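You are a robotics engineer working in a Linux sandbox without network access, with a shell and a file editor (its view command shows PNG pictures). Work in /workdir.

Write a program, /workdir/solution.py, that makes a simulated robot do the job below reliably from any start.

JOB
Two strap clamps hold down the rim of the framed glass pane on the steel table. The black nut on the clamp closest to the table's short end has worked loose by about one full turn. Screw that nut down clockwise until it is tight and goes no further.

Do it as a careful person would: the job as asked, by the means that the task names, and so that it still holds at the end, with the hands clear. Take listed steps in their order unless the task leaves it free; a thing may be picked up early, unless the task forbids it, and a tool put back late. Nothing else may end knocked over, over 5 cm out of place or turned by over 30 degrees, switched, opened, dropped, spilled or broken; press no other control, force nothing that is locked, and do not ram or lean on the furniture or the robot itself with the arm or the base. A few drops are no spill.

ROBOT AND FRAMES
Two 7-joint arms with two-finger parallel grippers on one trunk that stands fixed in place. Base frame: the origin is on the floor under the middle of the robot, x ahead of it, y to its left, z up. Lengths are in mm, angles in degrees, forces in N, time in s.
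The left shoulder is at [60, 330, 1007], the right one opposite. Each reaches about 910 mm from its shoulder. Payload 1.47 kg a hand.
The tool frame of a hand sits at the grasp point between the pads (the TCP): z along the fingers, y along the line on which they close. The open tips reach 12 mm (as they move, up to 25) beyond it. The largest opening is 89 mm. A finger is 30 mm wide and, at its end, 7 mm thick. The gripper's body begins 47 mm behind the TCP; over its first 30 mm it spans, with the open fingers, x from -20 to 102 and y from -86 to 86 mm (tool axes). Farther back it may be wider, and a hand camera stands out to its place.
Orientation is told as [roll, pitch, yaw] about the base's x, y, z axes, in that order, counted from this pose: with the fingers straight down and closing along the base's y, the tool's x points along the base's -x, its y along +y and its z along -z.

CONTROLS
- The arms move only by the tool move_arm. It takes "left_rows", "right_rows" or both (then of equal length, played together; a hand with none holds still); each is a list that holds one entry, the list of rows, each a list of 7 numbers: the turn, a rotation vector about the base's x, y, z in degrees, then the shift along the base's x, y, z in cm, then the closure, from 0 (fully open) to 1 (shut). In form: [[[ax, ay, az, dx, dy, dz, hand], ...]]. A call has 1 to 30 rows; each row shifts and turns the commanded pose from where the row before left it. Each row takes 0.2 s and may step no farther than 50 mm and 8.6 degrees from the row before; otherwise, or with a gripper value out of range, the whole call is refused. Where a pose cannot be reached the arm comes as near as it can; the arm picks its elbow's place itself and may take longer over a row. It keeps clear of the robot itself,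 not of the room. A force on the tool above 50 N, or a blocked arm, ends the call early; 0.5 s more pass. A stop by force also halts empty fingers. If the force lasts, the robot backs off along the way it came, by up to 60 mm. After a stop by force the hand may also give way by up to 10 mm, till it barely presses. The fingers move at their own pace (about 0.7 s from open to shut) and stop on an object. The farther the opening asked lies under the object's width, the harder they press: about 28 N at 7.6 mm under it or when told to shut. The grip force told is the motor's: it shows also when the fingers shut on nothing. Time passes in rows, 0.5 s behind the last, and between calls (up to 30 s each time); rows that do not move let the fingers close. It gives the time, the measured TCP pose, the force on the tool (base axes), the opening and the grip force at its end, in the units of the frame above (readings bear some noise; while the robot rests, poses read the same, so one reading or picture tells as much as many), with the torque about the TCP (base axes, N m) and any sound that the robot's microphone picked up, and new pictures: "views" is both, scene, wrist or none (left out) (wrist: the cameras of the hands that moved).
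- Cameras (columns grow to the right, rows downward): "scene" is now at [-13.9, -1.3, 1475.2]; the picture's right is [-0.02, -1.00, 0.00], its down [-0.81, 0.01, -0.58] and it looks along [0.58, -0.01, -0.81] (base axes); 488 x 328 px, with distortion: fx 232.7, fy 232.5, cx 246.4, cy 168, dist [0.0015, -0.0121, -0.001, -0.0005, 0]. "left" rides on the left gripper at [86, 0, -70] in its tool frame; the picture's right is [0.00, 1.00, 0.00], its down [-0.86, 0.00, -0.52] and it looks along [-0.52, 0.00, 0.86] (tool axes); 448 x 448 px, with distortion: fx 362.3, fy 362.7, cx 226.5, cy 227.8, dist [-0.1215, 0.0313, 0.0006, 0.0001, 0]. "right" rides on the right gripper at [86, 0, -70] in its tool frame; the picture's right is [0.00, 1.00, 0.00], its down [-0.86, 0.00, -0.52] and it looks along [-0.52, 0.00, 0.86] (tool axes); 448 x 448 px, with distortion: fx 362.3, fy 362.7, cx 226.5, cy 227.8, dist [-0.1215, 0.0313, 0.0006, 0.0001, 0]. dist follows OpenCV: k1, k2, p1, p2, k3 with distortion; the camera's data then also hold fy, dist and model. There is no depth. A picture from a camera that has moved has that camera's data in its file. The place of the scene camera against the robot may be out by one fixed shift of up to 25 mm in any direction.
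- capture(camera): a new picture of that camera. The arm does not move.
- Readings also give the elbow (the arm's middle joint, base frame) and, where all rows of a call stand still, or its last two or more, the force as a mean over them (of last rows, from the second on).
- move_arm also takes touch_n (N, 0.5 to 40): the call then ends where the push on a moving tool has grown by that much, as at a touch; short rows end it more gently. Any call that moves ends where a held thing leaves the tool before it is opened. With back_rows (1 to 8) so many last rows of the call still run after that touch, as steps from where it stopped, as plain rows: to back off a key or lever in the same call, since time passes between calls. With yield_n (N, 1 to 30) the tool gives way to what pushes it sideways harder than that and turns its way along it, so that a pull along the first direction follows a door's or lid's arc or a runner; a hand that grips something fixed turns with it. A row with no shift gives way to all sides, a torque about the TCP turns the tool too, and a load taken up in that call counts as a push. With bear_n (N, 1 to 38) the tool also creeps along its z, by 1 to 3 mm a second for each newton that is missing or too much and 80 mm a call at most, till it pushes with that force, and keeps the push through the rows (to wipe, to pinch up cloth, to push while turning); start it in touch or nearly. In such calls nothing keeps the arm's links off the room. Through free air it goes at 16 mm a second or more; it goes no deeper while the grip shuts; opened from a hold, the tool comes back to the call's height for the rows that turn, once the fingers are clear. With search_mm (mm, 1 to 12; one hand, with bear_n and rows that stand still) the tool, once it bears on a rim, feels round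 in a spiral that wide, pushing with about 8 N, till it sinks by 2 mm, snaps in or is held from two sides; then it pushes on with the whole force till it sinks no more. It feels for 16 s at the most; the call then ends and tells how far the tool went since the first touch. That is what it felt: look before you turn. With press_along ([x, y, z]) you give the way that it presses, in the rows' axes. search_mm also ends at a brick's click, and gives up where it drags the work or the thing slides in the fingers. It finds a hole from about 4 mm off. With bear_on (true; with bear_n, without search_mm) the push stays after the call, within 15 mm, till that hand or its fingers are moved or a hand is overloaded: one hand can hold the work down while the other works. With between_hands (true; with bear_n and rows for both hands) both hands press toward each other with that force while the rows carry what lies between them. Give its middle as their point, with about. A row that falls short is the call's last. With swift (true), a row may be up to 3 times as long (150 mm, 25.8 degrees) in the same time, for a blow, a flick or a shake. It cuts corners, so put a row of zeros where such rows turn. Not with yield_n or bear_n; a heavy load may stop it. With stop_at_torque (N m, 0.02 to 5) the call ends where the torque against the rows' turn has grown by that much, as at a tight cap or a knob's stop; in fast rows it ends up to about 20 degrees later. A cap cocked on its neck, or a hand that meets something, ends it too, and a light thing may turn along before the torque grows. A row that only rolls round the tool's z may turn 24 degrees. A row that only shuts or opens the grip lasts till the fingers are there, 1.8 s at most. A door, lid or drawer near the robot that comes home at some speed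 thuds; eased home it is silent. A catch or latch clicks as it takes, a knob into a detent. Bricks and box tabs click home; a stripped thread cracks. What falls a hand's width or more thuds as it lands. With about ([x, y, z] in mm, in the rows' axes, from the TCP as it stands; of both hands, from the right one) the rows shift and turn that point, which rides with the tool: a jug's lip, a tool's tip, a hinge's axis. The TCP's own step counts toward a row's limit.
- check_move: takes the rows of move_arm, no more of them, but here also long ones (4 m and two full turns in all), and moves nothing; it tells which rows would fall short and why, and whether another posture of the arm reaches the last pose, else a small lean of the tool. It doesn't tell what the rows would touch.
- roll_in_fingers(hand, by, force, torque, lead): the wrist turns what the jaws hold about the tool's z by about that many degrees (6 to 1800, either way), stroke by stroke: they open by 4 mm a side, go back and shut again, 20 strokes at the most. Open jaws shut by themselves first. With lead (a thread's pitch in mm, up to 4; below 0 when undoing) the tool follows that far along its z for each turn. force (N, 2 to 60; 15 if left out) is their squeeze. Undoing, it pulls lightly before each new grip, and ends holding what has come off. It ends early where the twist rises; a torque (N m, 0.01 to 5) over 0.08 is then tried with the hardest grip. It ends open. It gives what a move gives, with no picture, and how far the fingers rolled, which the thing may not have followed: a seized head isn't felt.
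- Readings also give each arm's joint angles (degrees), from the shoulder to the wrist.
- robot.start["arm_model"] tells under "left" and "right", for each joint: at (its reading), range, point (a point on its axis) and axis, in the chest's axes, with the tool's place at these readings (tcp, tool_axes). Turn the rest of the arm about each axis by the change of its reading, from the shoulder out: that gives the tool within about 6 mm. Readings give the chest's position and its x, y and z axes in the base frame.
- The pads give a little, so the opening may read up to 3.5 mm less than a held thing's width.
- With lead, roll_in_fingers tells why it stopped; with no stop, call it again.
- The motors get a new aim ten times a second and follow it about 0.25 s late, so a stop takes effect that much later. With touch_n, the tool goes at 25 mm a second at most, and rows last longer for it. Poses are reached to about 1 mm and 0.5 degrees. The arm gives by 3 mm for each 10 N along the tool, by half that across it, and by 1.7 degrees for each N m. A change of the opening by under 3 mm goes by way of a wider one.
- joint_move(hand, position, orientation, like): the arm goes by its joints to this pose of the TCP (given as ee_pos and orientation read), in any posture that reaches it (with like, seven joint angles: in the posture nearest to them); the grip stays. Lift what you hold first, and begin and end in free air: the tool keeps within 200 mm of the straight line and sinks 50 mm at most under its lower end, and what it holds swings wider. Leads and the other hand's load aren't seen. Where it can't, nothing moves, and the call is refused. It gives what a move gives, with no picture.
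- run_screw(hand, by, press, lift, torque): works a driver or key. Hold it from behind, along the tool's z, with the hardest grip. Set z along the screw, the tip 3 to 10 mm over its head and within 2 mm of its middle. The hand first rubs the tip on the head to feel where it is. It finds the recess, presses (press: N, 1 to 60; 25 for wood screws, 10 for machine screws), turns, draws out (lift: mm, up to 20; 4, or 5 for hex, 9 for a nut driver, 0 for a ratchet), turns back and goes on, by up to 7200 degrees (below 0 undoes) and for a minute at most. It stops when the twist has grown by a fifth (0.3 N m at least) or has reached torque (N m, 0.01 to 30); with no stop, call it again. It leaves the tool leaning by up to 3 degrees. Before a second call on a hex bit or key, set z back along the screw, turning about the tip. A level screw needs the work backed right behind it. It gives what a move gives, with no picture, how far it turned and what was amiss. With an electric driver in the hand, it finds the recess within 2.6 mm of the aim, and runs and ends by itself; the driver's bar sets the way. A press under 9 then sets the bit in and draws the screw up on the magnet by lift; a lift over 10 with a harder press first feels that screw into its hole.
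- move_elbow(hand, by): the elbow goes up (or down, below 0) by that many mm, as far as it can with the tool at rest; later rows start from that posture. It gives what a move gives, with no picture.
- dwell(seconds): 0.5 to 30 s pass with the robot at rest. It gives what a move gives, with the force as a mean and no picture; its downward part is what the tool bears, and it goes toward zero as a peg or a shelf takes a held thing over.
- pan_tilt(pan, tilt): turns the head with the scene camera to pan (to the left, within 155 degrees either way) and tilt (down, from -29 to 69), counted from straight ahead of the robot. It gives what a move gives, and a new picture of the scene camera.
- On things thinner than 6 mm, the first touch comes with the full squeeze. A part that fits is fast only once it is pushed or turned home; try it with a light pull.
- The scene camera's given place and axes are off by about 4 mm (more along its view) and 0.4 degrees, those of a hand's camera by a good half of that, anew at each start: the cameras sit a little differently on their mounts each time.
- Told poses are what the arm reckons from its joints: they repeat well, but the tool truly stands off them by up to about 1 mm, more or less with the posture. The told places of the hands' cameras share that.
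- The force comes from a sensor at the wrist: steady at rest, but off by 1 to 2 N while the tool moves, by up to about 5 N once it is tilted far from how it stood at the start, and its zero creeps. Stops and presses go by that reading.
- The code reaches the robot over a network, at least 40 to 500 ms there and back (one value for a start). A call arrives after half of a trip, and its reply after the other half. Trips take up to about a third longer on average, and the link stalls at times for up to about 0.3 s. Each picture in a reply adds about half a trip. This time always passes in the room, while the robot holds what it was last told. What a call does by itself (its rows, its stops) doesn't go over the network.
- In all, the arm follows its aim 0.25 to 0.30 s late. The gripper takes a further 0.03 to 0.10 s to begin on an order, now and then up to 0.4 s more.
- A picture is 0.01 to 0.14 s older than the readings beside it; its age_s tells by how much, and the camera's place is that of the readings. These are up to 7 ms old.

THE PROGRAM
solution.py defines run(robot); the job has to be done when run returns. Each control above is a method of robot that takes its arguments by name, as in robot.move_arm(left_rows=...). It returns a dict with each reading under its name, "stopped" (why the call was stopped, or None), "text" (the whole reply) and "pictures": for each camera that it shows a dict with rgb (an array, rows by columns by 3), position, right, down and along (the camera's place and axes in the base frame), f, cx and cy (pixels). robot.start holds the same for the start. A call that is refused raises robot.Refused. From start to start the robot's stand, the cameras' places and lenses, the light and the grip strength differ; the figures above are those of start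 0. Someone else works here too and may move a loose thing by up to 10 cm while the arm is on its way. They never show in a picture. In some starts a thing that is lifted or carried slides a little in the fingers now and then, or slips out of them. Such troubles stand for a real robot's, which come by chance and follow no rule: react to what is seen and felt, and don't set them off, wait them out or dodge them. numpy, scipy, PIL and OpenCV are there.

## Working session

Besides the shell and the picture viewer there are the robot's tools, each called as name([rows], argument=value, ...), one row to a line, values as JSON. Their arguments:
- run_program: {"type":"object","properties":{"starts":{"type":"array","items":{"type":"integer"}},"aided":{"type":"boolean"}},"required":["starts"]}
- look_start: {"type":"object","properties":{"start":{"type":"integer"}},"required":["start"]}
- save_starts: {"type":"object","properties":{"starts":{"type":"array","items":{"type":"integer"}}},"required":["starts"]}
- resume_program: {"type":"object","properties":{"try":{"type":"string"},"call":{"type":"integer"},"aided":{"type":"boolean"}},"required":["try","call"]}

Start 0 reads:
clock: 0.0
left_ee_pos: [353.1, 169.0, 1105.2]
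left_orientation: [0.0, 0.0, 0.0]
left_ft_force: [0.0, 0.0, 0.0]
left_moment: [0.0, 0.0, 0.0]
left_finger_gap: 88.8
left_grasp_force: 0.1
left_joint angles: [52.6, -28.9, -17.3, 119.9, -8.3, 88.0, -142.4]
left_elbow: [13.1, 417.1, 1287.9]
right_ee_pos: [351.2, -172.8, 1125.8]
right_orientation: [0.0, 0.0, 0.0]
right_ft_force: [0.0, 0.0, 0.0]
right_moment: [0.0, 0.0, 0.0]
right_finger_gap: 88.8
right_grasp_force: 0.2
right_joint angles: [64.3, -31.0, -24.9, 116.1, -12.5, 92.4, -137.9]
right_elbow: [32.1, -439.0, 1282.9]
chest position: [0.1, 0.0, 1007.0]
chest axes: [[1.0, 0.0, 0.0], [0.0, 1.0, 0.0], [0.0, 0.0, 1.0]]
head pan, tilt: [-0.9, 54.3]
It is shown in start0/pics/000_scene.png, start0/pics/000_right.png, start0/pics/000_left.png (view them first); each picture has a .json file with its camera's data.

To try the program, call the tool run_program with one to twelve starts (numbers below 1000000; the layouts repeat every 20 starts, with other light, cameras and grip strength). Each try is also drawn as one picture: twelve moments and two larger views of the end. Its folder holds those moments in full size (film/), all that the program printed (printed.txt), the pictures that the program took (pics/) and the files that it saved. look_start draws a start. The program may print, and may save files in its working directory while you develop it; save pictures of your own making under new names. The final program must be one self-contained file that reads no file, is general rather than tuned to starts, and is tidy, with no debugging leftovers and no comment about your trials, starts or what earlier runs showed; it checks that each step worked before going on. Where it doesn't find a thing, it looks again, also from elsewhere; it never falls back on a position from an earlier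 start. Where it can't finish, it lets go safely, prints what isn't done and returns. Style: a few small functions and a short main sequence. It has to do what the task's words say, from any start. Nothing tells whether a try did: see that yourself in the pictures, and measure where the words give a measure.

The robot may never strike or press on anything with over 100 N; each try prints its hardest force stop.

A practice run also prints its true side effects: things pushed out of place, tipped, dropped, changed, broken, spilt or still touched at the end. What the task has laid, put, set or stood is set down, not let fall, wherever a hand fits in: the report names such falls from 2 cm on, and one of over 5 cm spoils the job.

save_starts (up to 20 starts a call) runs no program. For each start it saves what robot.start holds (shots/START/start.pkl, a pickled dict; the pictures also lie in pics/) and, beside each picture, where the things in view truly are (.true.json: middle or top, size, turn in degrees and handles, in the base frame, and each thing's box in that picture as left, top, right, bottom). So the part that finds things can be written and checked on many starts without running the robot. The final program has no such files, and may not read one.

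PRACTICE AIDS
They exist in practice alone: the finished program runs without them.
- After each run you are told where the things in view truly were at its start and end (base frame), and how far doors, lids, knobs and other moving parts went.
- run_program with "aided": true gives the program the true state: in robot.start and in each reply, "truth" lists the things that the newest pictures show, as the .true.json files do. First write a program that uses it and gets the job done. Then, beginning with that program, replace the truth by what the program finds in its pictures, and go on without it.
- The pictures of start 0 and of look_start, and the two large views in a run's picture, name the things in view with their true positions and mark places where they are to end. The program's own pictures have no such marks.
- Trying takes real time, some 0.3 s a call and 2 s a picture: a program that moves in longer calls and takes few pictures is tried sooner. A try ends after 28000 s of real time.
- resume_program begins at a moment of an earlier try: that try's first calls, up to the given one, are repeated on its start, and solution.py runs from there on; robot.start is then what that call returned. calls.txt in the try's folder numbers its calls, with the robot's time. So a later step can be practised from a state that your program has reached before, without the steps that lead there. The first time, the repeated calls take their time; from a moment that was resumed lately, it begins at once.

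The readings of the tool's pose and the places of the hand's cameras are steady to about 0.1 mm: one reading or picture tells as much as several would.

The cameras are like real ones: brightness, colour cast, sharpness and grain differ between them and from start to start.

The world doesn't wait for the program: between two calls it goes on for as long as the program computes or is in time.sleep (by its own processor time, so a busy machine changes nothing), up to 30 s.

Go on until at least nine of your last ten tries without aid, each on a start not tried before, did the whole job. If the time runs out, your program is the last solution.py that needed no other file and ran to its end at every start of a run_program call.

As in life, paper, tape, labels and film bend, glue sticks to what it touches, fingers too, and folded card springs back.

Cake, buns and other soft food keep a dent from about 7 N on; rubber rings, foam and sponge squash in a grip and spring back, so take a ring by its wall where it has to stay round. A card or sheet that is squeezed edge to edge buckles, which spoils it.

```bash
cd /workdir; ls -laR . | head -50; cat start0/pics/*.json
```

```text
.:
total 16
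drwxr-xr-x  4 agent agent 4096 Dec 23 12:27 .
drwxr-xr-x 22 root  root  4096 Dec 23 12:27 ..
drwxr-xr-x  2 agent agent 4096 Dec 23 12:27 pics
drwxr-xr-x  3 agent agent 4096 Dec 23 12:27 start0

./pics:
total 8
drwxr-xr-x 2 agent agent 4096 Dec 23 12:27 .
drwxr-xr-x 4 agent agent 4096 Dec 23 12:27 ..

./start0:
total 12
drwxr-xr-x 3 agent agent 4096 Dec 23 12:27 .
drwxr-xr-x 4 agent agent 4096 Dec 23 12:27 ..
drwxr-xr-x 2 agent agent 4096 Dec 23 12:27 pics

./start0/pics:
total 816
drwxr-xr-x 2 agent agent   4096 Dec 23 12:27 .
drwxr-xr-x 3 agent agent   4096 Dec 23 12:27 ..
-rw-r--r-- 1 agent agent    271 Jan  1  1970 000_left.json
-rw-r--r-- 1 agent agent 309867 Jan  1  1970 000_left.png
-rw-r--r-- 1 agent agent    271 Jan  1  1970 000_right.json
-rw-r--r-- 1 agent agent 270364 Jan  1  1970 000_right.png
-rw-r--r-- 1 agent agent    273 Jan  1  1970 000_scene.json
-rw-r--r-- 1 agent agent 227365 Jan  1  1970 000_scene.png
{"position": [268.0, 169.6, 1175.4], "right": [0.0004, 1.0, 0.0004], "down": [0.8545, -0.0006, 0.5195], "along": [0.5195, 0.0001, -0.8545], "f": 362.3, "cx": 226.5, "cy": 227.8, "fy": 362.7, "dist": [-0.1215, 0.0313, 0.0006, 0.0001, 0], "model": "radial", "age_s": 0.033}{"position": [264.9, -172.8, 1196.3], "right": [0.0003, 1.0, -0.0006], "down": [0.8543, -0.0, 0.5198], "along": [0.5198, -0.0007, -0.8543], "f": 362.3, "cx": 226.5, "cy": 227.8, "fy": 362.7, "dist": [-0.1215, 0.0313, 0.0006, 0.0001, 0], "model": "radial", "age_s": 0.036}{"position": [-13.9, -1.3, 1475.2], "right": [-0.0155, -0.9999, 0.0], "down": [-0.8116, 0.0126, -0.5841], "along": [0.584, -0.009, -0.8117], "f": 232.7, "cx": 246.4, "cy": 168.0, "fy": 232.5, "dist": [0.0015, -0.0121, -0.001, -0.0005, 0], "model": "radial", "age_s": 0.051}
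```

View /workdir/start0/pics/000_scene.png

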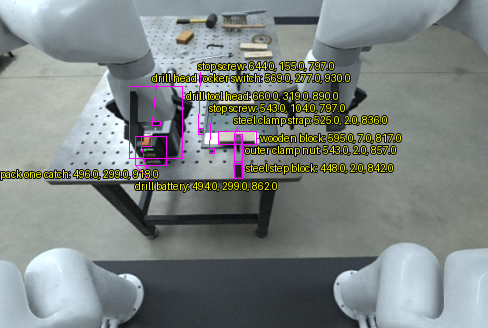

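View /workdir/start0/pics/000_right.png

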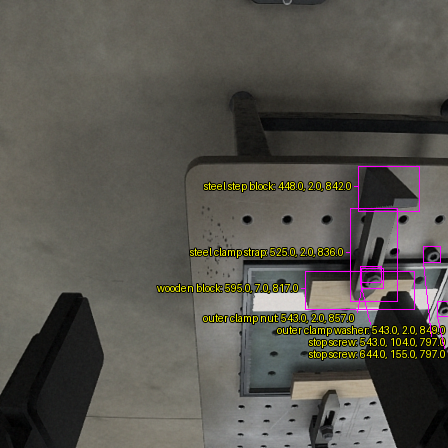

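View /workdir/start0/pics/000_left.png

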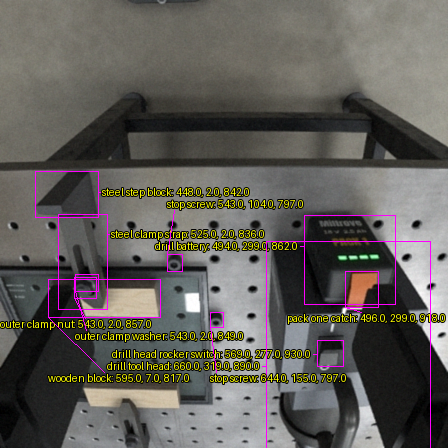

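save_starts(starts=[0,1,2,3,4,5,6,7,8,9,10,11,12,13,14,15,16,17,18,19])

```text
shots/0: start.pkl, pics/000_scene.true.json, pics/000_right.true.json, pics/000_left.true.json
shots/1: start.pkl, pics/000_scene.true.json, pics/000_right.true.json, pics/000_left.true.json
shots/2: start.pkl, pics/000_scene.true.json, pics/000_right.true.json, pics/000_left.true.json
shots/3: start.pkl, pics/000_scene.true.json, pics/000_right.true.json, pics/000_left.true.json
shots/4: start.pkl, pics/000_scene.true.json, pics/000_right.true.json, pics/000_left.true.json
shots/5: start.pkl, pics/000_scene.true.json, pics/000_right.true.json, pics/000_left.true.json
shots/6: start.pkl, pics/000_scene.true.json, pics/000_right.true.json, pics/000_left.true.json
shots/7: start.pkl, pics/000_scene.true.json, pics/000_right.true.json, pics/000_left.true.json
shots/8: start.pkl, pics/000_scene.true.json, pics/000_right.true.json, pics/000_left.true.json
shots/9: start.pkl, pics/000_scene.true.json, pics/000_right.true.json, pics/000_left.true.json
shots/10: start.pkl, pics/000_scene.true.json, pics/000_right.true.json, pics/000_left.true.json
shots/11: start.pkl, pics/000_scene.true.json, pics/000_right.true.json, pics/000_left.true.json
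shots/12: start.pkl, pics/000_scene.true.json, pics/000_right.true.json, pics/000_left.true.json
shots/13: start.pkl, pics/000_scene.true.json, pics/000_right.true.json, pics/000_left.true.json
shots/14: start.pkl, pics/000_scene.true.json, pics/000_right.true.json, pics/000_left.true.json
shots/15: start.pkl, pics/000_scene.true.json, pics/000_right.true.json, pics/000_left.true.json
shots/16: start.pkl, pics/000_scene.true.json, pics/000_right.true.json, pics/000_left.true.json
shots/17: start.pkl, pics/000_scene.true.json, pics/000_right.true.json, pics/000_left.true.json
shots/18: start.pkl, pics/000_scene.true.json, pics/000_right.true.json, pics/000_left.true.json
shots/19: start.pkl, pics/000_scene.true.json, pics/000_right.true.json, pics/000_left.true.json
```

```bash
cd /workdir; ls -R shots/0; cat shots/0/pics/000_right.true.json; echo; python3 -c "
import pickle
s=pickle.load(open('shots/0/start.pkl','rb'))
for k,v in s.items():
    if k!='pictures': print(k, ':', v)
for c,p in s['pictures'].items():
    print(c,{k:(v if k!='rgb' else v.shape) for k,v in p.items()})
"; nproc; free -g; python3 -V; pip list 2>/dev/null
```

```text
shots/0:
pics
start.pkl

shots/0/pics:
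000_left.json
000_left.png
000_left.true.json
000_right.json
000_right.png
000_right.true.json
000_scene.json
000_scene.png
000_scene.true.json
{"time_s": 0.0, "things": [{"name": "outer clamp nut", "centre": [543.0, 2.0, 857.0], "handles": [[543.0, 2.0, 858.0]], "moves": "turns", "axis": [0.0, 0.0, 1.0], "pivot": [543.0, 2.0, 848.0], "now": 210.0, "shut_open": [-150.0, 720.0], "box": [361, 268, 383, 288]}, {"name": "pack one catch", "centre": [496.0, 299.0, 918.0], "handles": [[500.0, 299.0, 922.0]], "moves": "turns", "axis": [-0.03, 1.0, 0.0], "pivot": [476.0, 298.0, 916.0], "now": -0.0, "shut_open": [0.0, 9.0]}, {"name": "drill head rocker switch", "centre": [569.0, 277.0, 930.0], "handles": [[558.0, 276.0, 938.0]], "moves": "turns", "axis": [0.03, -1.0, 0.0], "pivot": [568.0, 277.0, 926.0], "now": -12.0, "shut_open": [-12.0, 12.0]}, {"name": "drill battery", "centre": [494.0, 299.0, 862.0], "size": [66.0, 104.0, 46.0], "yaw": 91.0, "tilt": 90, "foot_top_z": [810.0, 914.0]}, {"name": "steel step block", "centre": [448.0, 2.0, 842.0], "size": [25.0, 56.0, 84.0], "yaw": -90.0, "tilt": 0, "foot_top_z": [800.0, 884.0], "box": [358, 166, 419, 211]}, {"name": "steel clamp strap", "centre": [525.0, 2.0, 836.0], "size": [27.0, 144.0, 20.0], "yaw": -90.0, "tilt": 0, "foot_top_z": [826.0, 847.0], "box": [350, 208, 397, 301]}, {"name": "outer clamp washer", "centre": [543.0, 2.0, 849.0], "moves": "slides", "axis": [0.0, 0.0, 1.0], "now": 1.1, "shut_open": [-1.0, 6.0], "box": [360, 266, 381, 282]}, {"name": "stop screw", "centre": [543.0, 104.0, 797.0], "size": [19.0, 18.0, 33.0], "yaw": 90.0, "tilt": 0, "foot_top_z": [780.0, 813.0], "box": [423, 246, 440, 262]}, {"name": "drill tool head", "centre": [660.0, 319.0, 890.0], "size": [178.0, 180.0, 300.0], "yaw": 92.0, "tilt": 90, "foot_top_z":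 [800.0, 980.0], "handles": [[697.0, 304.0, 965.0]]}, {"name": "wooden block", "centre": [595.0, 7.0, 817.0], "size": [141.0, 50.0, 18.0], "yaw": 90.0, "tilt": 0, "foot_top_z": [808.0, 827.0], "box": [305, 271, 414, 309]}, {"name": "stop screw", "centre": [644.0, 155.0, 797.0], "size": [19.0, 18.0, 33.0], "yaw": 90.0, "tilt": 0, "foot_top_z": [780.0, 813.0], "box": [437, 301, 451, 316]}]}
stopped : None
text : clock: 0.0
left_ee_pos: [353.1, 169.0, 1105.2]
left_orientation: [0.0, 0.0, 0.0]
left_ft_force: [0.0, 0.0, 0.0]
left_moment: [0.0, 0.0, 0.0]
left_finger_gap: 88.8
left_grasp_force: 0.1
left_joint angles: [52.6, -28.9, -17.3, 119.9, -8.3, 88.0, -142.4]
left_elbow: [13.1, 417.1, 1287.9]
right_ee_pos: [351.2, -172.8, 1125.8]
right_orientation: [0.0, 0.0, 0.0]
right_ft_force: [0.0, 0.0, 0.0]
right_moment: [0.0, 0.0, 0.0]
right_finger_gap: 88.8
right_grasp_force: 0.2
right_joint angles: [64.3, -31.0, -24.9, 116.1, -12.5, 92.4, -137.9]
right_elbow: [32.1, -439.0, 1282.9]
chest position: [0.1, 0.0, 1007.0]
chest axes: [[1.0, 0.0, 0.0], [0.0, 1.0, 0.0], [0.0, 0.0, 1.0]]
head pan, tilt: [-0.9, 54.3]
clock : 0.0
left_ee_pos : [353.1, 169.0, 1105.2]
left_orientation : [0.0, 0.0, 0.0]
left_ft_force : [0.0, 0.0, 0.0]
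left_moment : [0.0, 0.0, 0.0]
left_finger_gap : 88.8
left_grasp_force : 0.1
left_joint angles : [52.6, -28.9, -17.3, 119.9, -8.3, 88.0, -142.4]
left_elbow : [13.1, 417.1, 1287.9]
right_ee_pos : [351.2, -172.8, 1125.8]
right_orientation : [0.0, 0.0, 0.0]
right_ft_force : [0.0, 0.0, 0.0]
right_moment : [0.0, 0.0, 0.0]
right_finger_gap : 88.8
right_grasp_force : 0.2
right_joint angles : [64.3, -31.0, -24.9, 116.1, -12.5, 92.4, -137.9]
right_elbow : [32.1, -439.0, 1282.9]
chest position : [0.1, 0.0, 1007.0]
chest axes : [[1.0, 0.0, 0.0], [0.0, 1.0, 0.0], [0.0, 0.0, 1.0]]
head pan, tilt : [-0.9, 54.3]
arm_model : {'left': {'at': [52.61, -28.93, -17.34, 119.88, -8.28, 87.97, -142.38], 'range': [[-175.0, 175.0], [-116.0, 118.0], [-175.0, 175.0], [-3.0, 181.0], [-175.0, 175.0], [-95.0, 178.0], [-175.0, 175.0]], 'point': [[60.0, 330.0, 0.0], [60.0, 330.0, 0.0], [-26.0, 442.6, 256.4], [13.0, 417.3, 280.7], [293.1, 215.5, 345.1], [293.1, 215.5, 345.1], [353.3, 169.1, 248.0]], 'axis': [[0.0, 0.0, -1.0], [0.7945, 0.6072, 0.0], [0.2937, -0.3843, -0.8753], [0.6, 0.7869, -0.1442], [-0.7915, 0.6101, 0.0358], [0.6105, 0.792, -0.0003], [0.0004, 0.0, 1.0]], 'slides': [False, False, False, False, False, False, False], 'tcp': [353.2, 169.1, 98.2], 'tool_axes': [[-1.0, 0.0001, 0.0004], [0.0001, 1.0, 0.0], [-0.0004, 0.0, -1.0]]}, 'right': {'at': [64.33, -30.98, -24.86, 116.12, -12.53, 92.44, -137.87], 'range': [[-175.0, 175.0], [-116.0, 118.0], [-175.0, 175.0], [-3.0, 181.0], [-175.0, 175.0], [-95.0, 178.0], [-175.0, 175.0]], 'point': [[60.0, -330.0, 0.0], [60.0, -330.0, 0.0], [-5.3, -465.9, 251.2], [32.3, -438.7, 275.7], [295.0, -223.7, 365.7], [295.0, -223.7, 365.7], [351.3, -172.8, 268.6]], 'axis': [[0.0, 0.0, 1.0], [-0.9013, 0.4332, 0.0], [-0.223, -0.4639, 0.8574], [-0.6616, 0.718, 0.2164],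 [0.741, 0.6702, 0.0419], [-0.6708, 0.7417, -0.0005], [-0.0001, -0.0008, -1.0]], 'slides': [False, False, False, False, False, False, False], 'tcp': [351.3, -172.9, 118.8], 'tool_axes': [[-1.0, 0.0, 0.0001], [0.0, 1.0, -0.0008], [-0.0001, -0.0008, -1.0]]}}
scene {'position': array([-1.3900e+01, -1.3000e+00,  1.4752e+03]), 'right': array([-0.0155, -0.9999,  0.    ]), 'down': array([-0.8116,  0.0126, -0.5841]), 'along': array([ 0.584 , -0.009 , -0.8117]), 'f': 232.7, 'cx': 246.4, 'cy': 168.0, 'fy': 232.5, 'dist': array([ 0.0015, -0.0121, -0.001 , -0.0005,  0.    ]), 'model': 'radial', 'age_s': 0.051, 'rgb': (328, 488, 3)}
right {'position': array([ 264.9, -172.8, 1196.3]), 'right': array([ 3.e-04,  1.e+00, -6.e-04]), 'down': array([ 0.8543, -0.    ,  0.5198]), 'along': array([ 5.198e-01, -7.000e-04, -8.543e-01]), 'f': 362.3, 'cx': 226.5, 'cy': 227.8, 'fy': 362.7, 'dist': array([-1.215e-01,  3.130e-02,  6.000e-04,  1.000e-04,  0.000e+00]), 'model': 'radial', 'age_s': 0.036, 'rgb': (448, 448, 3)}
left {'position': array([ 268. ,  169.6, 1175.4]), 'right': array([4.e-04, 1.e+00, 4.e-04]), 'down': array([ 8.545e-01, -6.000e-04,  5.195e-01]), 'along': array([ 5.195e-01,  1.000e-04, -8.545e-01]), 'f': 362.3, 'cx': 226.5, 'cy': 227.8, 'fy': 362.7, 'dist': array([-1.215e-01,  3.130e-02,  6.000e-04,  1.000e-04,  0.000e+00]), 'model': 'radial', 'age_s': 0.033, 'rgb': (448, 448, 3)}
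2
               total        used        free      shared  buff/cache   available
Mem:               3           0           3           0           0           3
Swap:              0           0           0
Python 3.13.15
```

```bash
cd /workdir; python3 -c "
import json,glob
for i in range(20):
    d={}
    for c in ['scene','left','right']:
        t=json.load(open(f'shots/{i}/pics/000_{c}.true.json'))
        t=t if isinstance(t,list) else t.get('things',t)
        for o in t:
            d.setdefault(o['name'],o)
    print(i,[ (k,v.get('middle') or v.get('top'), v.get('turn')) for k,v in d.items() if 'nut' in k or 'strap' in k or 'drill tool' in k])
"
```

```text
0 [('outer clamp nut', None, None), ('steel clamp strap', None, None), ('drill tool head', None, None)]
1 [('outer clamp nut', None, None), ('steel clamp strap', None, None)]
2 [('outer clamp nut', None, None), ('steel clamp strap', None, None), ('drill tool head', None, None)]
3 [('outer clamp nut', None, None), ('steel clamp strap', None, None), ('drill tool head', None, None)]
4 [('outer clamp nut', None, None), ('steel clamp strap', None, None), ('drill tool head', None, None)]
5 [('outer clamp nut', None, None), ('steel clamp strap', None, None), ('drill tool head', None, None)]
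6 [('outer clamp nut', None, None), ('steel clamp strap', None, None), ('drill tool head', None, None)]
7 [('outer clamp nut', None, None), ('steel clamp strap', None, None), ('drill tool head', None, None)]
8 [('outer clamp nut', None, None), ('steel clamp strap', None, None), ('drill tool head', None, None)]
9 [('outer clamp nut', None, None), ('steel clamp strap', None, None), ('drill tool head', None, None)]
10 [('outer clamp nut', None, None), ('steel clamp strap', None, None)]
11 [('outer clamp nut', None, None), ('steel clamp strap', None, None), ('drill tool head', None, None)]
12 [('outer clamp nut', None, None), ('steel clamp strap', None, None), ('drill tool head', None, None)]
13 [('outer clamp nut', None, None), ('steel clamp strap', None, None), ('drill tool head', None, None)]
14 [('outer clamp nut', None, None), ('steel clamp strap', None, None), ('drill tool head', None, None)]
15 [('outer clamp nut', None, None), ('steel clamp strap', None, None)]
16 [('outer clamp nut', None, None), ('steel clamp strap', None, None), ('drill tool head', None, None)]
17 [('outer clamp nut', None, None), ('steel clamp strap', None, None)]
18 [('outer clamp nut', None, None), ('steel clamp strap', None, None), ('drill tool head', None, None)]
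19 [('outer clamp nut', None, None), ('steel clamp strap', None, None), ('drill tool head', None, None)]
```

```bash
cd /workdir; python3 -c "
import json,glob,pickle
for i in range(20):
    d={}
    for c in ['scene','left','right']:
        t=json.load(open(f'shots/{i}/pics/000_{c}.true.json'))['things']
        for o in t:
            d.setdefault(o['name'],o)
    s=pickle.load(open(f'shots/{i}/start.pkl','rb'))
    n=d['outer clamp nut'];st=d['steel clamp strap']
    print(i,n['centre'],n['now'],n['shut_open'],'strap',st['centre'],st['yaw'],st['size'],'step',d.get('steel step block',{}).get('centre'),d.get('steel step block',{}).get('size'),'drill',d.get('drill tool head',{}).get('centre'), s['left_ee_pos'],s['right_ee_pos'],s['left_orientation'], s['head pan, tilt'] if 'head pan, tilt' in s else '', s['chest position'] if 'chest position' in s else '')
    print('    ',list(d))
"
python3 - <<'E'
import cv2,numpy as np
for c in ['scene','left','right']:
  for h in range(2):
    ims=[cv2.imread(f'/workdir/shots/{i}/pics/000_{c}.png') for i in range(h*10,h*10+10)]
    ims+= [np.zeros_like(ims[0])]*2
    m=np.vstack([np.hstack(ims[r*4:r*4+4]) for r in range(3)])
    cv2.imwrite(f'/tmp/m_{c}{h}.png',m)
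E
```

```text
0 [543.0, 2.0, 857.0] 210.0 [-150.0, 720.0] strap [525.0, 2.0, 836.0] -90.0 [27.0, 144.0, 20.0] step [448.0, 2.0, 842.0] [25.0, 56.0, 84.0] drill [660.0, 319.0, 890.0] [353.1, 169.0, 1105.2] [351.2, -172.8, 1125.8] [0.0, 0.0, 0.0] [-0.9, 54.3] [0.1, 0.0, 1007.0]
     ['outer clamp nut', 'pack one catch', 'drill head rocker switch', 'drill battery', 'steel step block', 'steel clamp strap', 'outer clamp washer', 'stop screw', 'drill tool head', 'wooden block']
1 [593.0, -47.0, 857.0] 210.0 [-150.0, 720.0] strap [575.0, -47.0, 836.0] -90.0 [27.0, 144.0, 20.0] step [498.0, -47.0, 842.0] [25.0, 56.0, 84.0] drill None [380.5, 92.3, 1145.5] [437.9, -226.9, 1088.5] [0.0, 0.0, 0.1] [7.7, 44.5] [-0.0, 0.0, 1006.9]
     ['outer clamp nut', 'steel step block', 'pack one catch', 'steel clamp strap', 'outer clamp washer', 'drill head rocker switch', 'drill battery', 'drill head speed dial', 'wooden block', 'stop screw']
2 [593.0, 2.0, 857.0] 210.0 [-150.0, 720.0] strap [575.0, 2.0, 836.0] -90.0 [27.0, 144.0, 20.0] step [498.0, 2.0, 842.0] [25.0, 56.0, 84.0] drill [710.0, 319.0, 890.0] [406.4, 221.1, 1088.7] [348.4, -178.8, 1135.4] [0.0, 0.0, -0.1] [9.9, 39.5] [0.1, -0.0, 1007.0]
     ['outer clamp nut', 'pack one catch', 'drill head rocker switch', 'drill battery', 'drill head speed dial', 'steel step block', 'stop screw', 'steel clamp strap', 'outer clamp washer', 'drill tool head', 'wooden block']
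3 [643.0, 2.0, 857.0] 210.0 [-150.0, 720.0] strap [625.0, 2.0, 836.0] -90.0 [27.0, 144.0, 20.0] step [548.0, 2.0, 842.0] [25.0, 56.0, 84.0] drill [760.0, 319.0, 890.0] [438.8, 148.5, 1056.6] [371.6, -123.8, 1150.4] [0.0, 0.0, 0.1] [19.5, 42.5] [0.1, -0.0, 1007.1]
     ['outer clamp nut', 'pack one catch', 'steel step block', 'drill battery', 'drill head rocker switch', 'steel clamp strap', 'outer clamp washer', 'stop screw', 'wooden block', 'drill tool head']
4 [543.0, 3.0, 857.0] 210.0 [-150.0, 720.0] strap [525.0, 3.0, 836.0] -90.0 [27.0, 144.0, 20.0] step [448.0, 3.0, 842.0] [25.0, 56.0, 84.0] drill [660.0, 319.0, 890.0] [408.4, 218.2, 1081.9] [368.4, -132.0, 1081.3] [0.0, -0.1, 0.1] [22.7, 53.9] [0.0, -0.0, 1006.8]
     ['outer clamp nut', 'pack one catch', 'drill head rocker switch', 'drill head speed dial', 'drill battery', 'steel step block', 'steel clamp strap', 'outer clamp washer', 'stop screw', 'drill tool head', 'wooden block']
5 [593.0, -47.0, 857.0] 210.0 [-150.0, 720.0] strap [575.0, -47.0, 836.0] -90.0 [27.0, 144.0, 20.0] step [498.0, -47.0, 842.0] [25.0, 56.0, 84.0] drill [710.0, 269.0, 890.0] [438.1, 149.7, 1053.0] [404.8, -224.2, 1081.9] [0.0, 0.0, 0.2] [-13.2, 48.5] [-0.1, -0.1, 1007.0]
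     ['outer clamp nut', 'pack one catch', 'drill head rocker switch', 'drill battery', 'drill head speed dial', 'steel step block', 'stop screw', 'steel clamp strap', 'outer clamp washer', 'drill tool head', 'wooden block', 'framed glass pane']
6 [593.0, 3.0, 857.0] 210.0 [-150.0, 720.0] strap [575.0, 3.0, 836.0] -90.0 [27.0, 144.0, 20.0] step [498.0, 3.0, 842.0] [25.0, 56.0, 84.0] drill [710.0, 319.0, 890.0] [373.2, 118.9, 1076.8] [372.9, -121.4, 1097.9] [0.0, 0.0, 0.1] [11.3, 36.9] [0.1, -0.2, 1007.1]
     ['outer clamp nut', 'steel step block', 'pack one catch', 'drill head rocker switch', 'steel clamp strap', 'drill battery', 'outer clamp washer', 'drill head speed dial', 'stop screw', 'wooden block', 'drill tool head']
7 [643.0, 3.0, 857.0] 210.0 [-150.0, 720.0] strap [625.0, 3.0, 836.0] -90.0 [27.0, 144.0, 20.0] step [548.0, 3.0, 842.0] [25.0, 56.0, 84.0] drill [760.0, 320.0, 890.0] [435.4, 156.2, 1053.5] [430.3, -169.8, 1054.8] [0.0, 0.0, 0.0] [15.1, 40.3] [-0.1, -0.0, 1007.0]
     ['outer clamp nut', 'pack one catch', 'drill battery', 'steel step block', 'drill head rocker switch', 'steel clamp strap', 'outer clamp washer', 'stop screw', 'wooden block', 'drill tool head']
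8 [543.0, 2.0, 857.0] 210.0 [-150.0, 720.0] strap [525.0, 2.0, 836.0] -90.0 [27.0, 144.0, 20.0] step [448.0, 2.0, 842.0] [25.0, 56.0, 84.0] drill [660.0, 319.0, 890.0] [358.9, 156.8, 1145.6] [363.8, -143.9, 1091.4] [0.1, 0.0, 0.0] [14.8, 49.4] [-0.2, -0.1, 1007.0]
     ['outer clamp nut', 'pack one catch', 'steel step block', 'drill head rocker switch', 'steel clamp strap', 'outer clamp washer', 'drill head speed dial', 'drill battery', 'wooden block', 'stop screw', 'drill tool head']
9 [593.0, -47.0, 857.0] 210.0 [-150.0, 720.0] strap [575.0, -47.0, 836.0] -90.0 [27.0, 144.0, 20.0] step [498.0, -47.0, 842.0] [25.0, 56.0, 84.0] drill [710.0, 269.0, 890.0] [377.4, 104.2, 1099.6] [356.5, -161.3, 1141.0] [0.1, 0.0, 0.0] [16.2, 41.5] [-0.0, -0.2, 1007.0]
     ['outer clamp nut', 'pack one catch', 'drill head rocker switch', 'drill battery', 'steel step block', 'steel clamp strap', 'outer clamp washer', 'stop screw', 'wooden block', 'drill tool head']
10 [593.0, 3.0, 857.0] 210.0 [-150.0, 720.0] strap [575.0, 3.0, 836.0] -90.0 [27.0, 144.0, 20.0] step [498.0, 3.0, 842.0] [25.0, 56.0, 84.0] drill None [345.3, 186.0, 1133.4] [435.4, -157.2, 1066.4] [-0.1, 0.0, 0.1] [-26.5, 40.3] [0.1, -0.0, 1007.2]
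     ['outer clamp nut', 'steel step block', 'steel clamp strap', 'outer clamp washer', 'pack one catch', 'drill head rocker switch', 'drill battery', 'wooden block', 'drill head speed dial', 'stop screw', 'framed glass pane']
11 [643.0, 2.0, 857.0] 210.0 [-150.0, 720.0] strap [625.0, 2.0, 836.0] -90.0 [27.0, 144.0, 20.0] step [548.0, 2.0, 842.0] [25.0, 56.0, 84.0] drill [760.0, 319.0, 890.0] [432.0, 166.0, 1066.9] [351.3, -172.1, 1093.8] [0.2, 0.1, -0.2] [13.7, 56.1] [0.1, -0.1, 1007.0]
     ['outer clamp nut', 'pack one catch', 'drill battery', 'drill head rocker switch', 'steel step block', 'steel clamp strap', 'outer clamp washer', 'stop screw', 'wooden block', 'drill tool head']
12 [593.0, -47.0, 857.0] 210.0 [-150.0, 720.0] strap [575.0, -47.0, 836.0] -90.0 [27.0, 144.0, 20.0] step [498.0, -47.0, 842.0] [25.0, 56.0, 84.0] drill [710.0, 269.0, 890.0] [357.5, 159.8, 1129.6] [359.9, -154.2, 1114.4] [0.1, 0.0, 0.1] [18.2, 55.1] [0.2, -0.0, 1006.9]
     ['outer clamp nut', 'pack one catch', 'steel step block', 'drill head rocker switch', 'drill battery', 'drill head speed dial', 'steel clamp strap', 'outer clamp washer', 'stop screw', 'wooden block', 'drill tool head']
13 [593.0, 2.0, 857.0] 210.0 [-150.0, 720.0] strap [575.0, 2.0, 836.0] -90.0 [27.0, 144.0, 20.0] step [498.0, 2.0, 842.0] [25.0, 56.0, 84.0] drill [710.0, 319.0, 890.0] [422.3, 190.4, 1078.5] [367.9, -134.7, 1095.1] [0.0, 0.0, 0.0] [-2.5, 35.6] [-0.1, -0.1, 1007.1]
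     ['outer clamp nut', 'pack one catch', 'drill head rocker switch', 'drill battery', 'drill head speed dial', 'steel step block', 'stop screw', 'steel clamp strap', 'outer clamp washer', 'drill tool head', 'wooden block']
14 [643.0, 3.0, 857.0] 210.0 [-150.0, 720.0] strap [625.0, 3.0, 836.0] -90.0 [27.0, 144.0, 20.0] step [548.0, 3.0, 842.0] [25.0, 56.0, 84.0] drill [760.0, 320.0, 890.0] [420.8, 192.8, 1061.6] [437.5, -151.0, 1063.3] [-0.1, -0.1, -0.1] [-9.6, 34.6] [-0.1, -0.1, 1006.9]
     ['outer clamp nut', 'pack one catch', 'drill battery', 'drill head rocker switch', 'steel step block', 'drill head speed dial', 'steel clamp strap', 'outer clamp washer', 'stop screw', 'wooden block', 'drill tool head']
15 [593.0, 3.0, 857.0] 210.0 [-150.0, 720.0] strap [575.0, 3.0, 836.0] -90.0 [27.0, 144.0, 20.0] step [498.0, 3.0, 842.0] [25.0, 56.0, 84.0] drill None [345.0, 185.4, 1142.7] [411.8, -211.6, 1098.3] [0.0, 0.0, 0.0] [15.7, 54.1] [0.1, 0.1, 1007.0]
     ['outer clamp nut', 'pack one catch', 'steel step block', 'drill head rocker switch', 'drill battery', 'steel clamp strap', 'drill head speed dial', 'outer clamp washer', 'wooden block', 'stop screw']
16 [643.0, 3.0, 857.0] 210.0 [-150.0, 720.0] strap [625.0, 3.0, 836.0] -90.0 [27.0, 144.0, 20.0] step [548.0, 3.0, 842.0] [25.0, 56.0, 84.0] drill [760.0, 320.0, 890.0] [432.1, 165.7, 1059.2] [363.2, -144.0, 1081.1] [0.0, 0.0, 0.1] [-14.0, 58.1] [0.1, -0.2, 1007.0]
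     ['outer clamp nut', 'drill battery', 'drill head rocker switch', 'steel step block', 'steel clamp strap', 'stop screw', 'outer clamp washer', 'wooden block', 'drill tool head']
17 [643.0, 3.0, 857.0] 210.0 [-150.0, 720.0] strap [625.0, 3.0, 836.0] -90.0 [27.0, 144.0, 20.0] step [548.0, 3.0, 842.0] [25.0, 56.0, 84.0] drill None [349.1, 178.1, 1150.8] [413.6, -206.9, 1090.0] [-0.3, -0.1, 0.0] [-7.8, 56.2] [0.0, -0.0, 1007.0]
     ['outer clamp nut', 'steel step block', 'pack one catch', 'steel clamp strap', 'outer clamp washer', 'drill battery', 'drill head rocker switch', 'drill head speed dial', 'wooden block']
18 [643.0, 2.0, 857.0] 210.0 [-150.0, 720.0] strap [625.0, 2.0, 836.0] -90.0 [27.0, 144.0, 20.0] step [548.0, 2.0, 842.0] [25.0, 56.0, 84.0] drill [760.0, 319.0, 890.0] [429.7, 172.3, 1060.6] [349.9, -175.9, 1131.7] [0.0, 0.0, 0.1] [-14.5, 53.5] [0.1, 0.0, 1007.0]
     ['outer clamp nut', 'pack one catch', 'drill battery', 'drill head rocker switch', 'steel step block', 'drill head speed dial', 'steel clamp strap', 'stop screw', 'outer clamp washer', 'drill tool head', 'wooden block']
19 [643.0, 2.0, 857.0] 210.0 [-150.0, 720.0] strap [625.0, 2.0, 836.0] -90.0 [27.0, 144.0, 20.0] step [548.0, 2.0, 842.0] [25.0, 56.0, 84.0] drill [760.0, 319.0, 890.0] [414.4, 206.3, 1051.2] [348.2, -179.0, 1139.6] [0.0, 0.0, 0.0] [-17.5, 56.8] [-0.0, -0.0, 1007.2]
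     ['outer clamp nut', 'pack one catch', 'drill battery', 'drill head rocker switch', 'drill head speed dial', 'steel step block', 'stop screw', 'steel clamp strap', 'outer clamp washer', 'drill tool head', 'wooden block']
```

View /tmp/m_scene0.png

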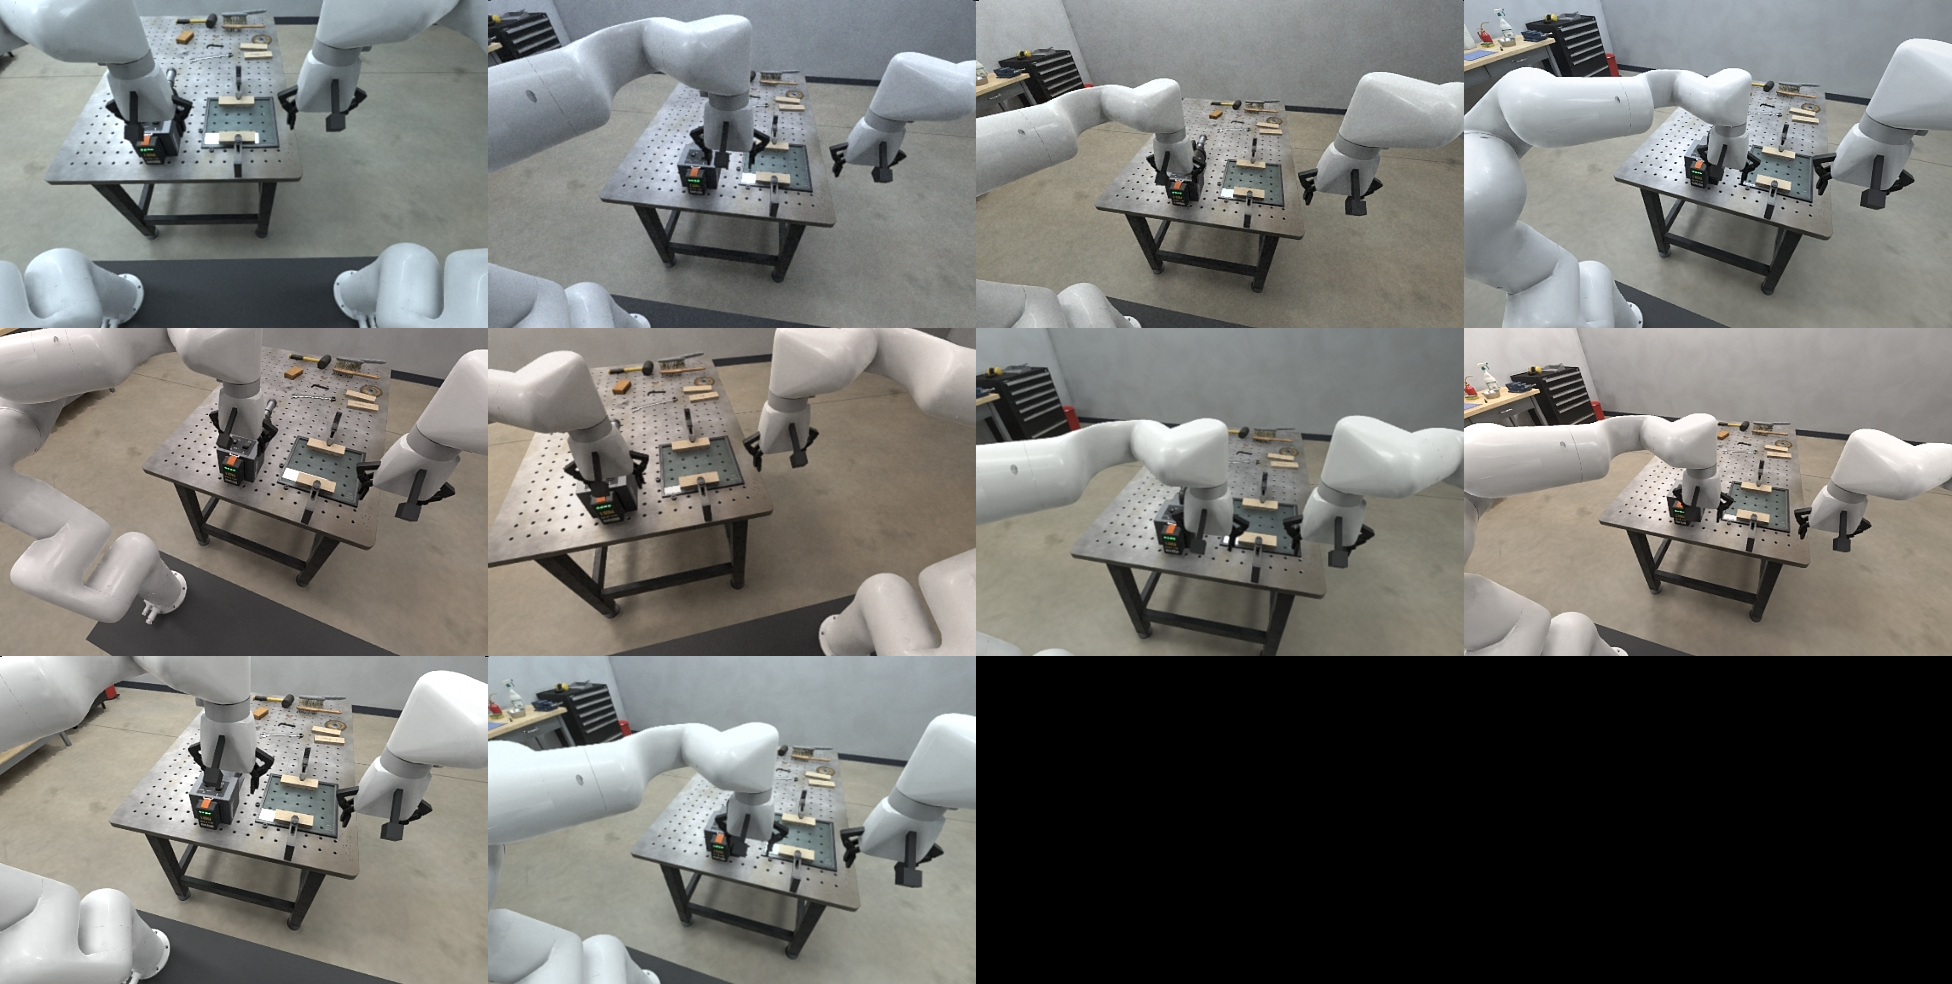

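View /tmp/m_right0.png

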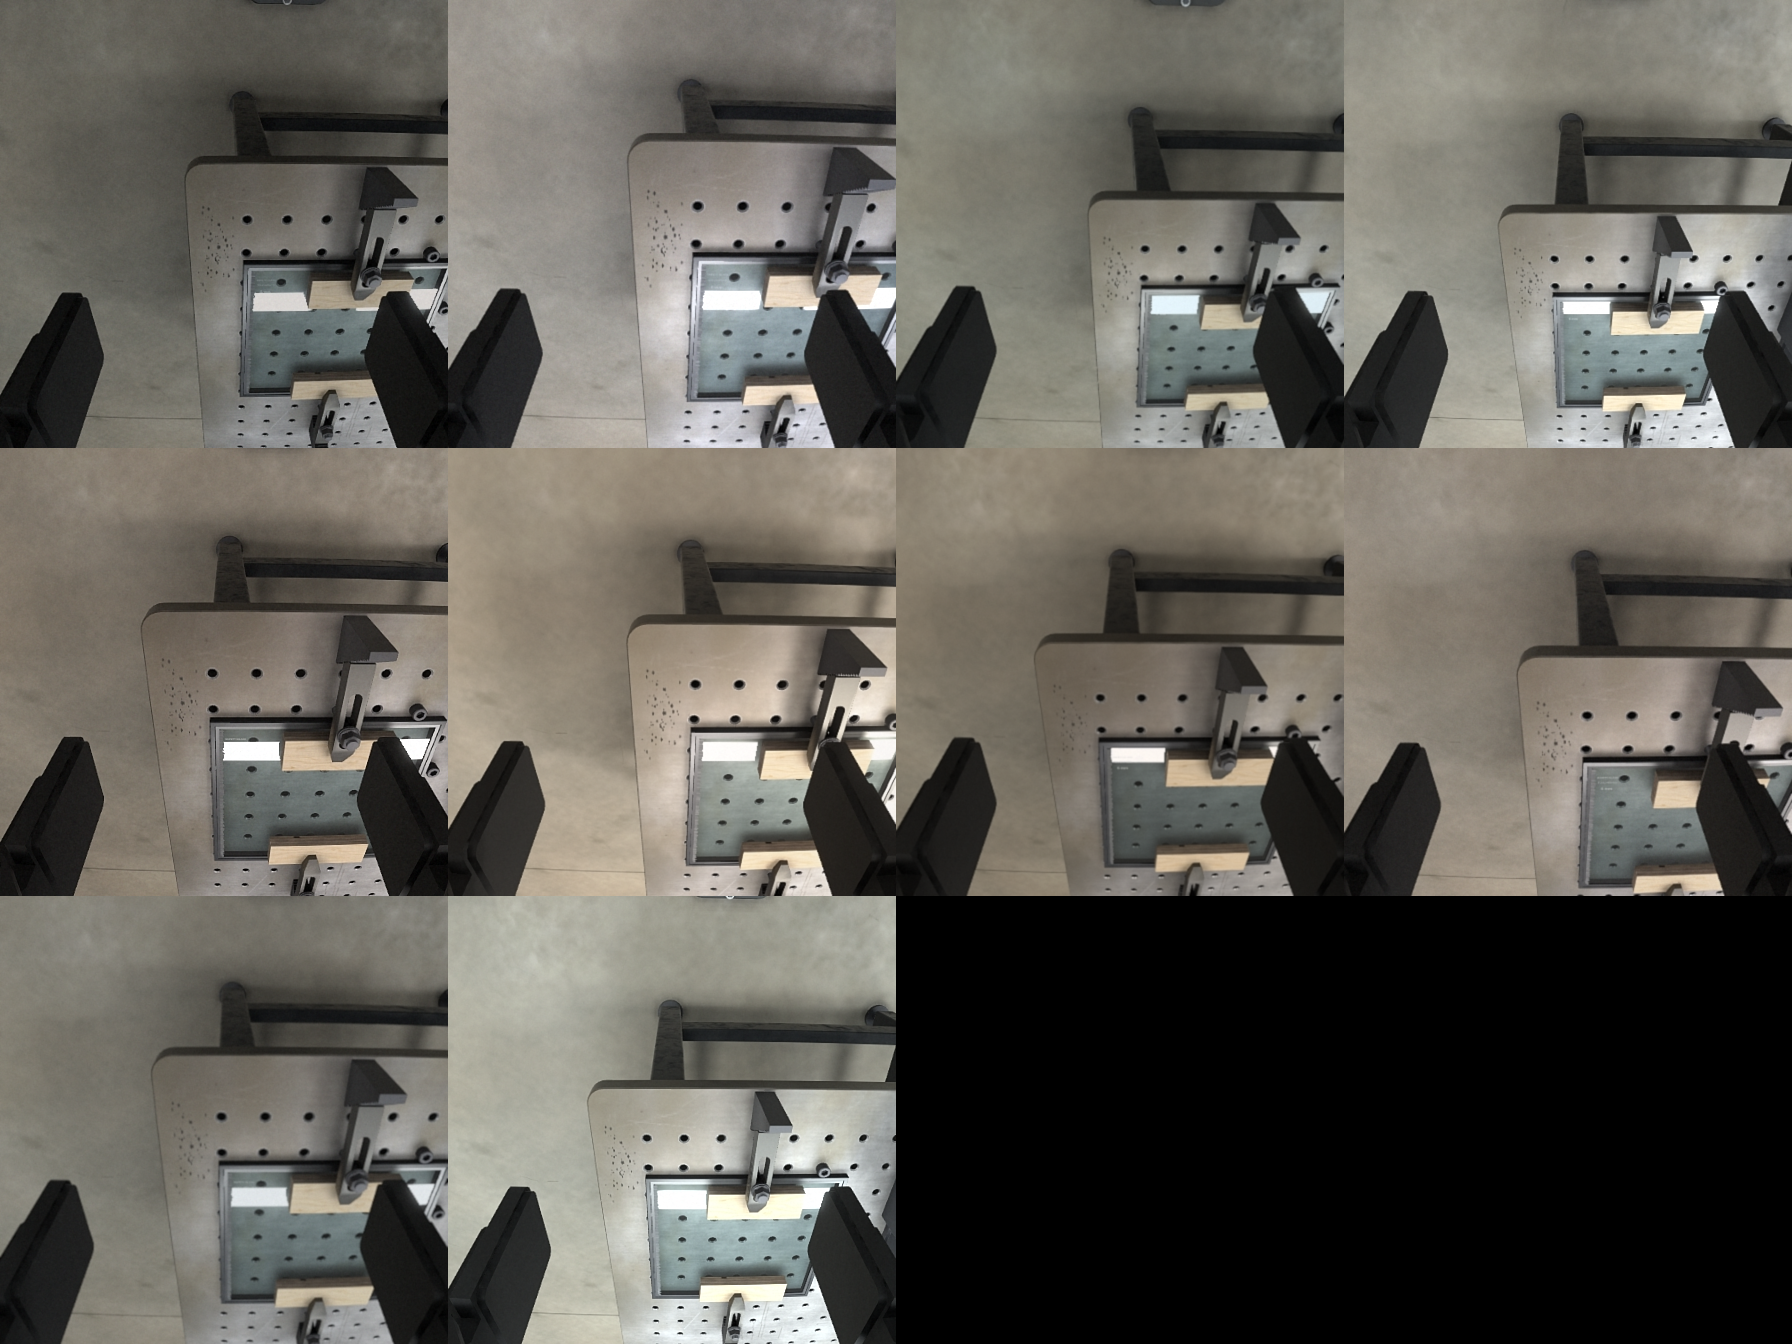

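```bash
cd /workdir; cat > solution.py <<'E'
import numpy as np, pickle
from scipy.spatial.transform import Rotation as Rot

def goto(robot, st, hand, pos, rpy=(0,0,0), grip=0.0, views=None, step=40, **kw):
    p=np.array(st[hand+'_ee_pos'],float); R=Rot.from_euler('xyz',st[hand+'_orientation'],degrees=True)
    d=np.array(pos,float)-p; rv=(Rot.from_euler('xyz',rpy,degrees=True)*R.inv()).as_rotvec(degrees=True)
    n=int(max(1,np.ceil(np.linalg.norm(d)/step),np.ceil(np.linalg.norm(rv)/8)))
    rows=[[*(rv/n),*(d/n/10),grip] for _ in range(n)]+[[0,0,0,0,0,0,grip]]
    a={hand+'_rows':[[list(map(float,r)) for r in rows]]}
    if views: a['views']=views
    return robot.move_arm(**a,**kw)

def run(robot):
    st=robot.start
    t=st['truth']
    t=t['things'] if isinstance(t,dict) else t
    nut=np.array([o for o in t if o['name']=='outer clamp nut'][0]['centre'])
    print(nut)
    for off,rpy in [((-60,0,200),(0,0,0)),((0,0,120),(0,0,0)),((0,0,60),(0,0,0)),((50,0,70),(0,0,0)),((0,0,35),(0,0,0)),((0,0,60),(0,0,-90)),((0,0,60),(0,0,0)),((0,0,60),(0,0,90))]:
        st=goto(robot,st,'right',nut+off,rpy,views='both')
        print(st['text'])
E
```

```text
(no output)
```

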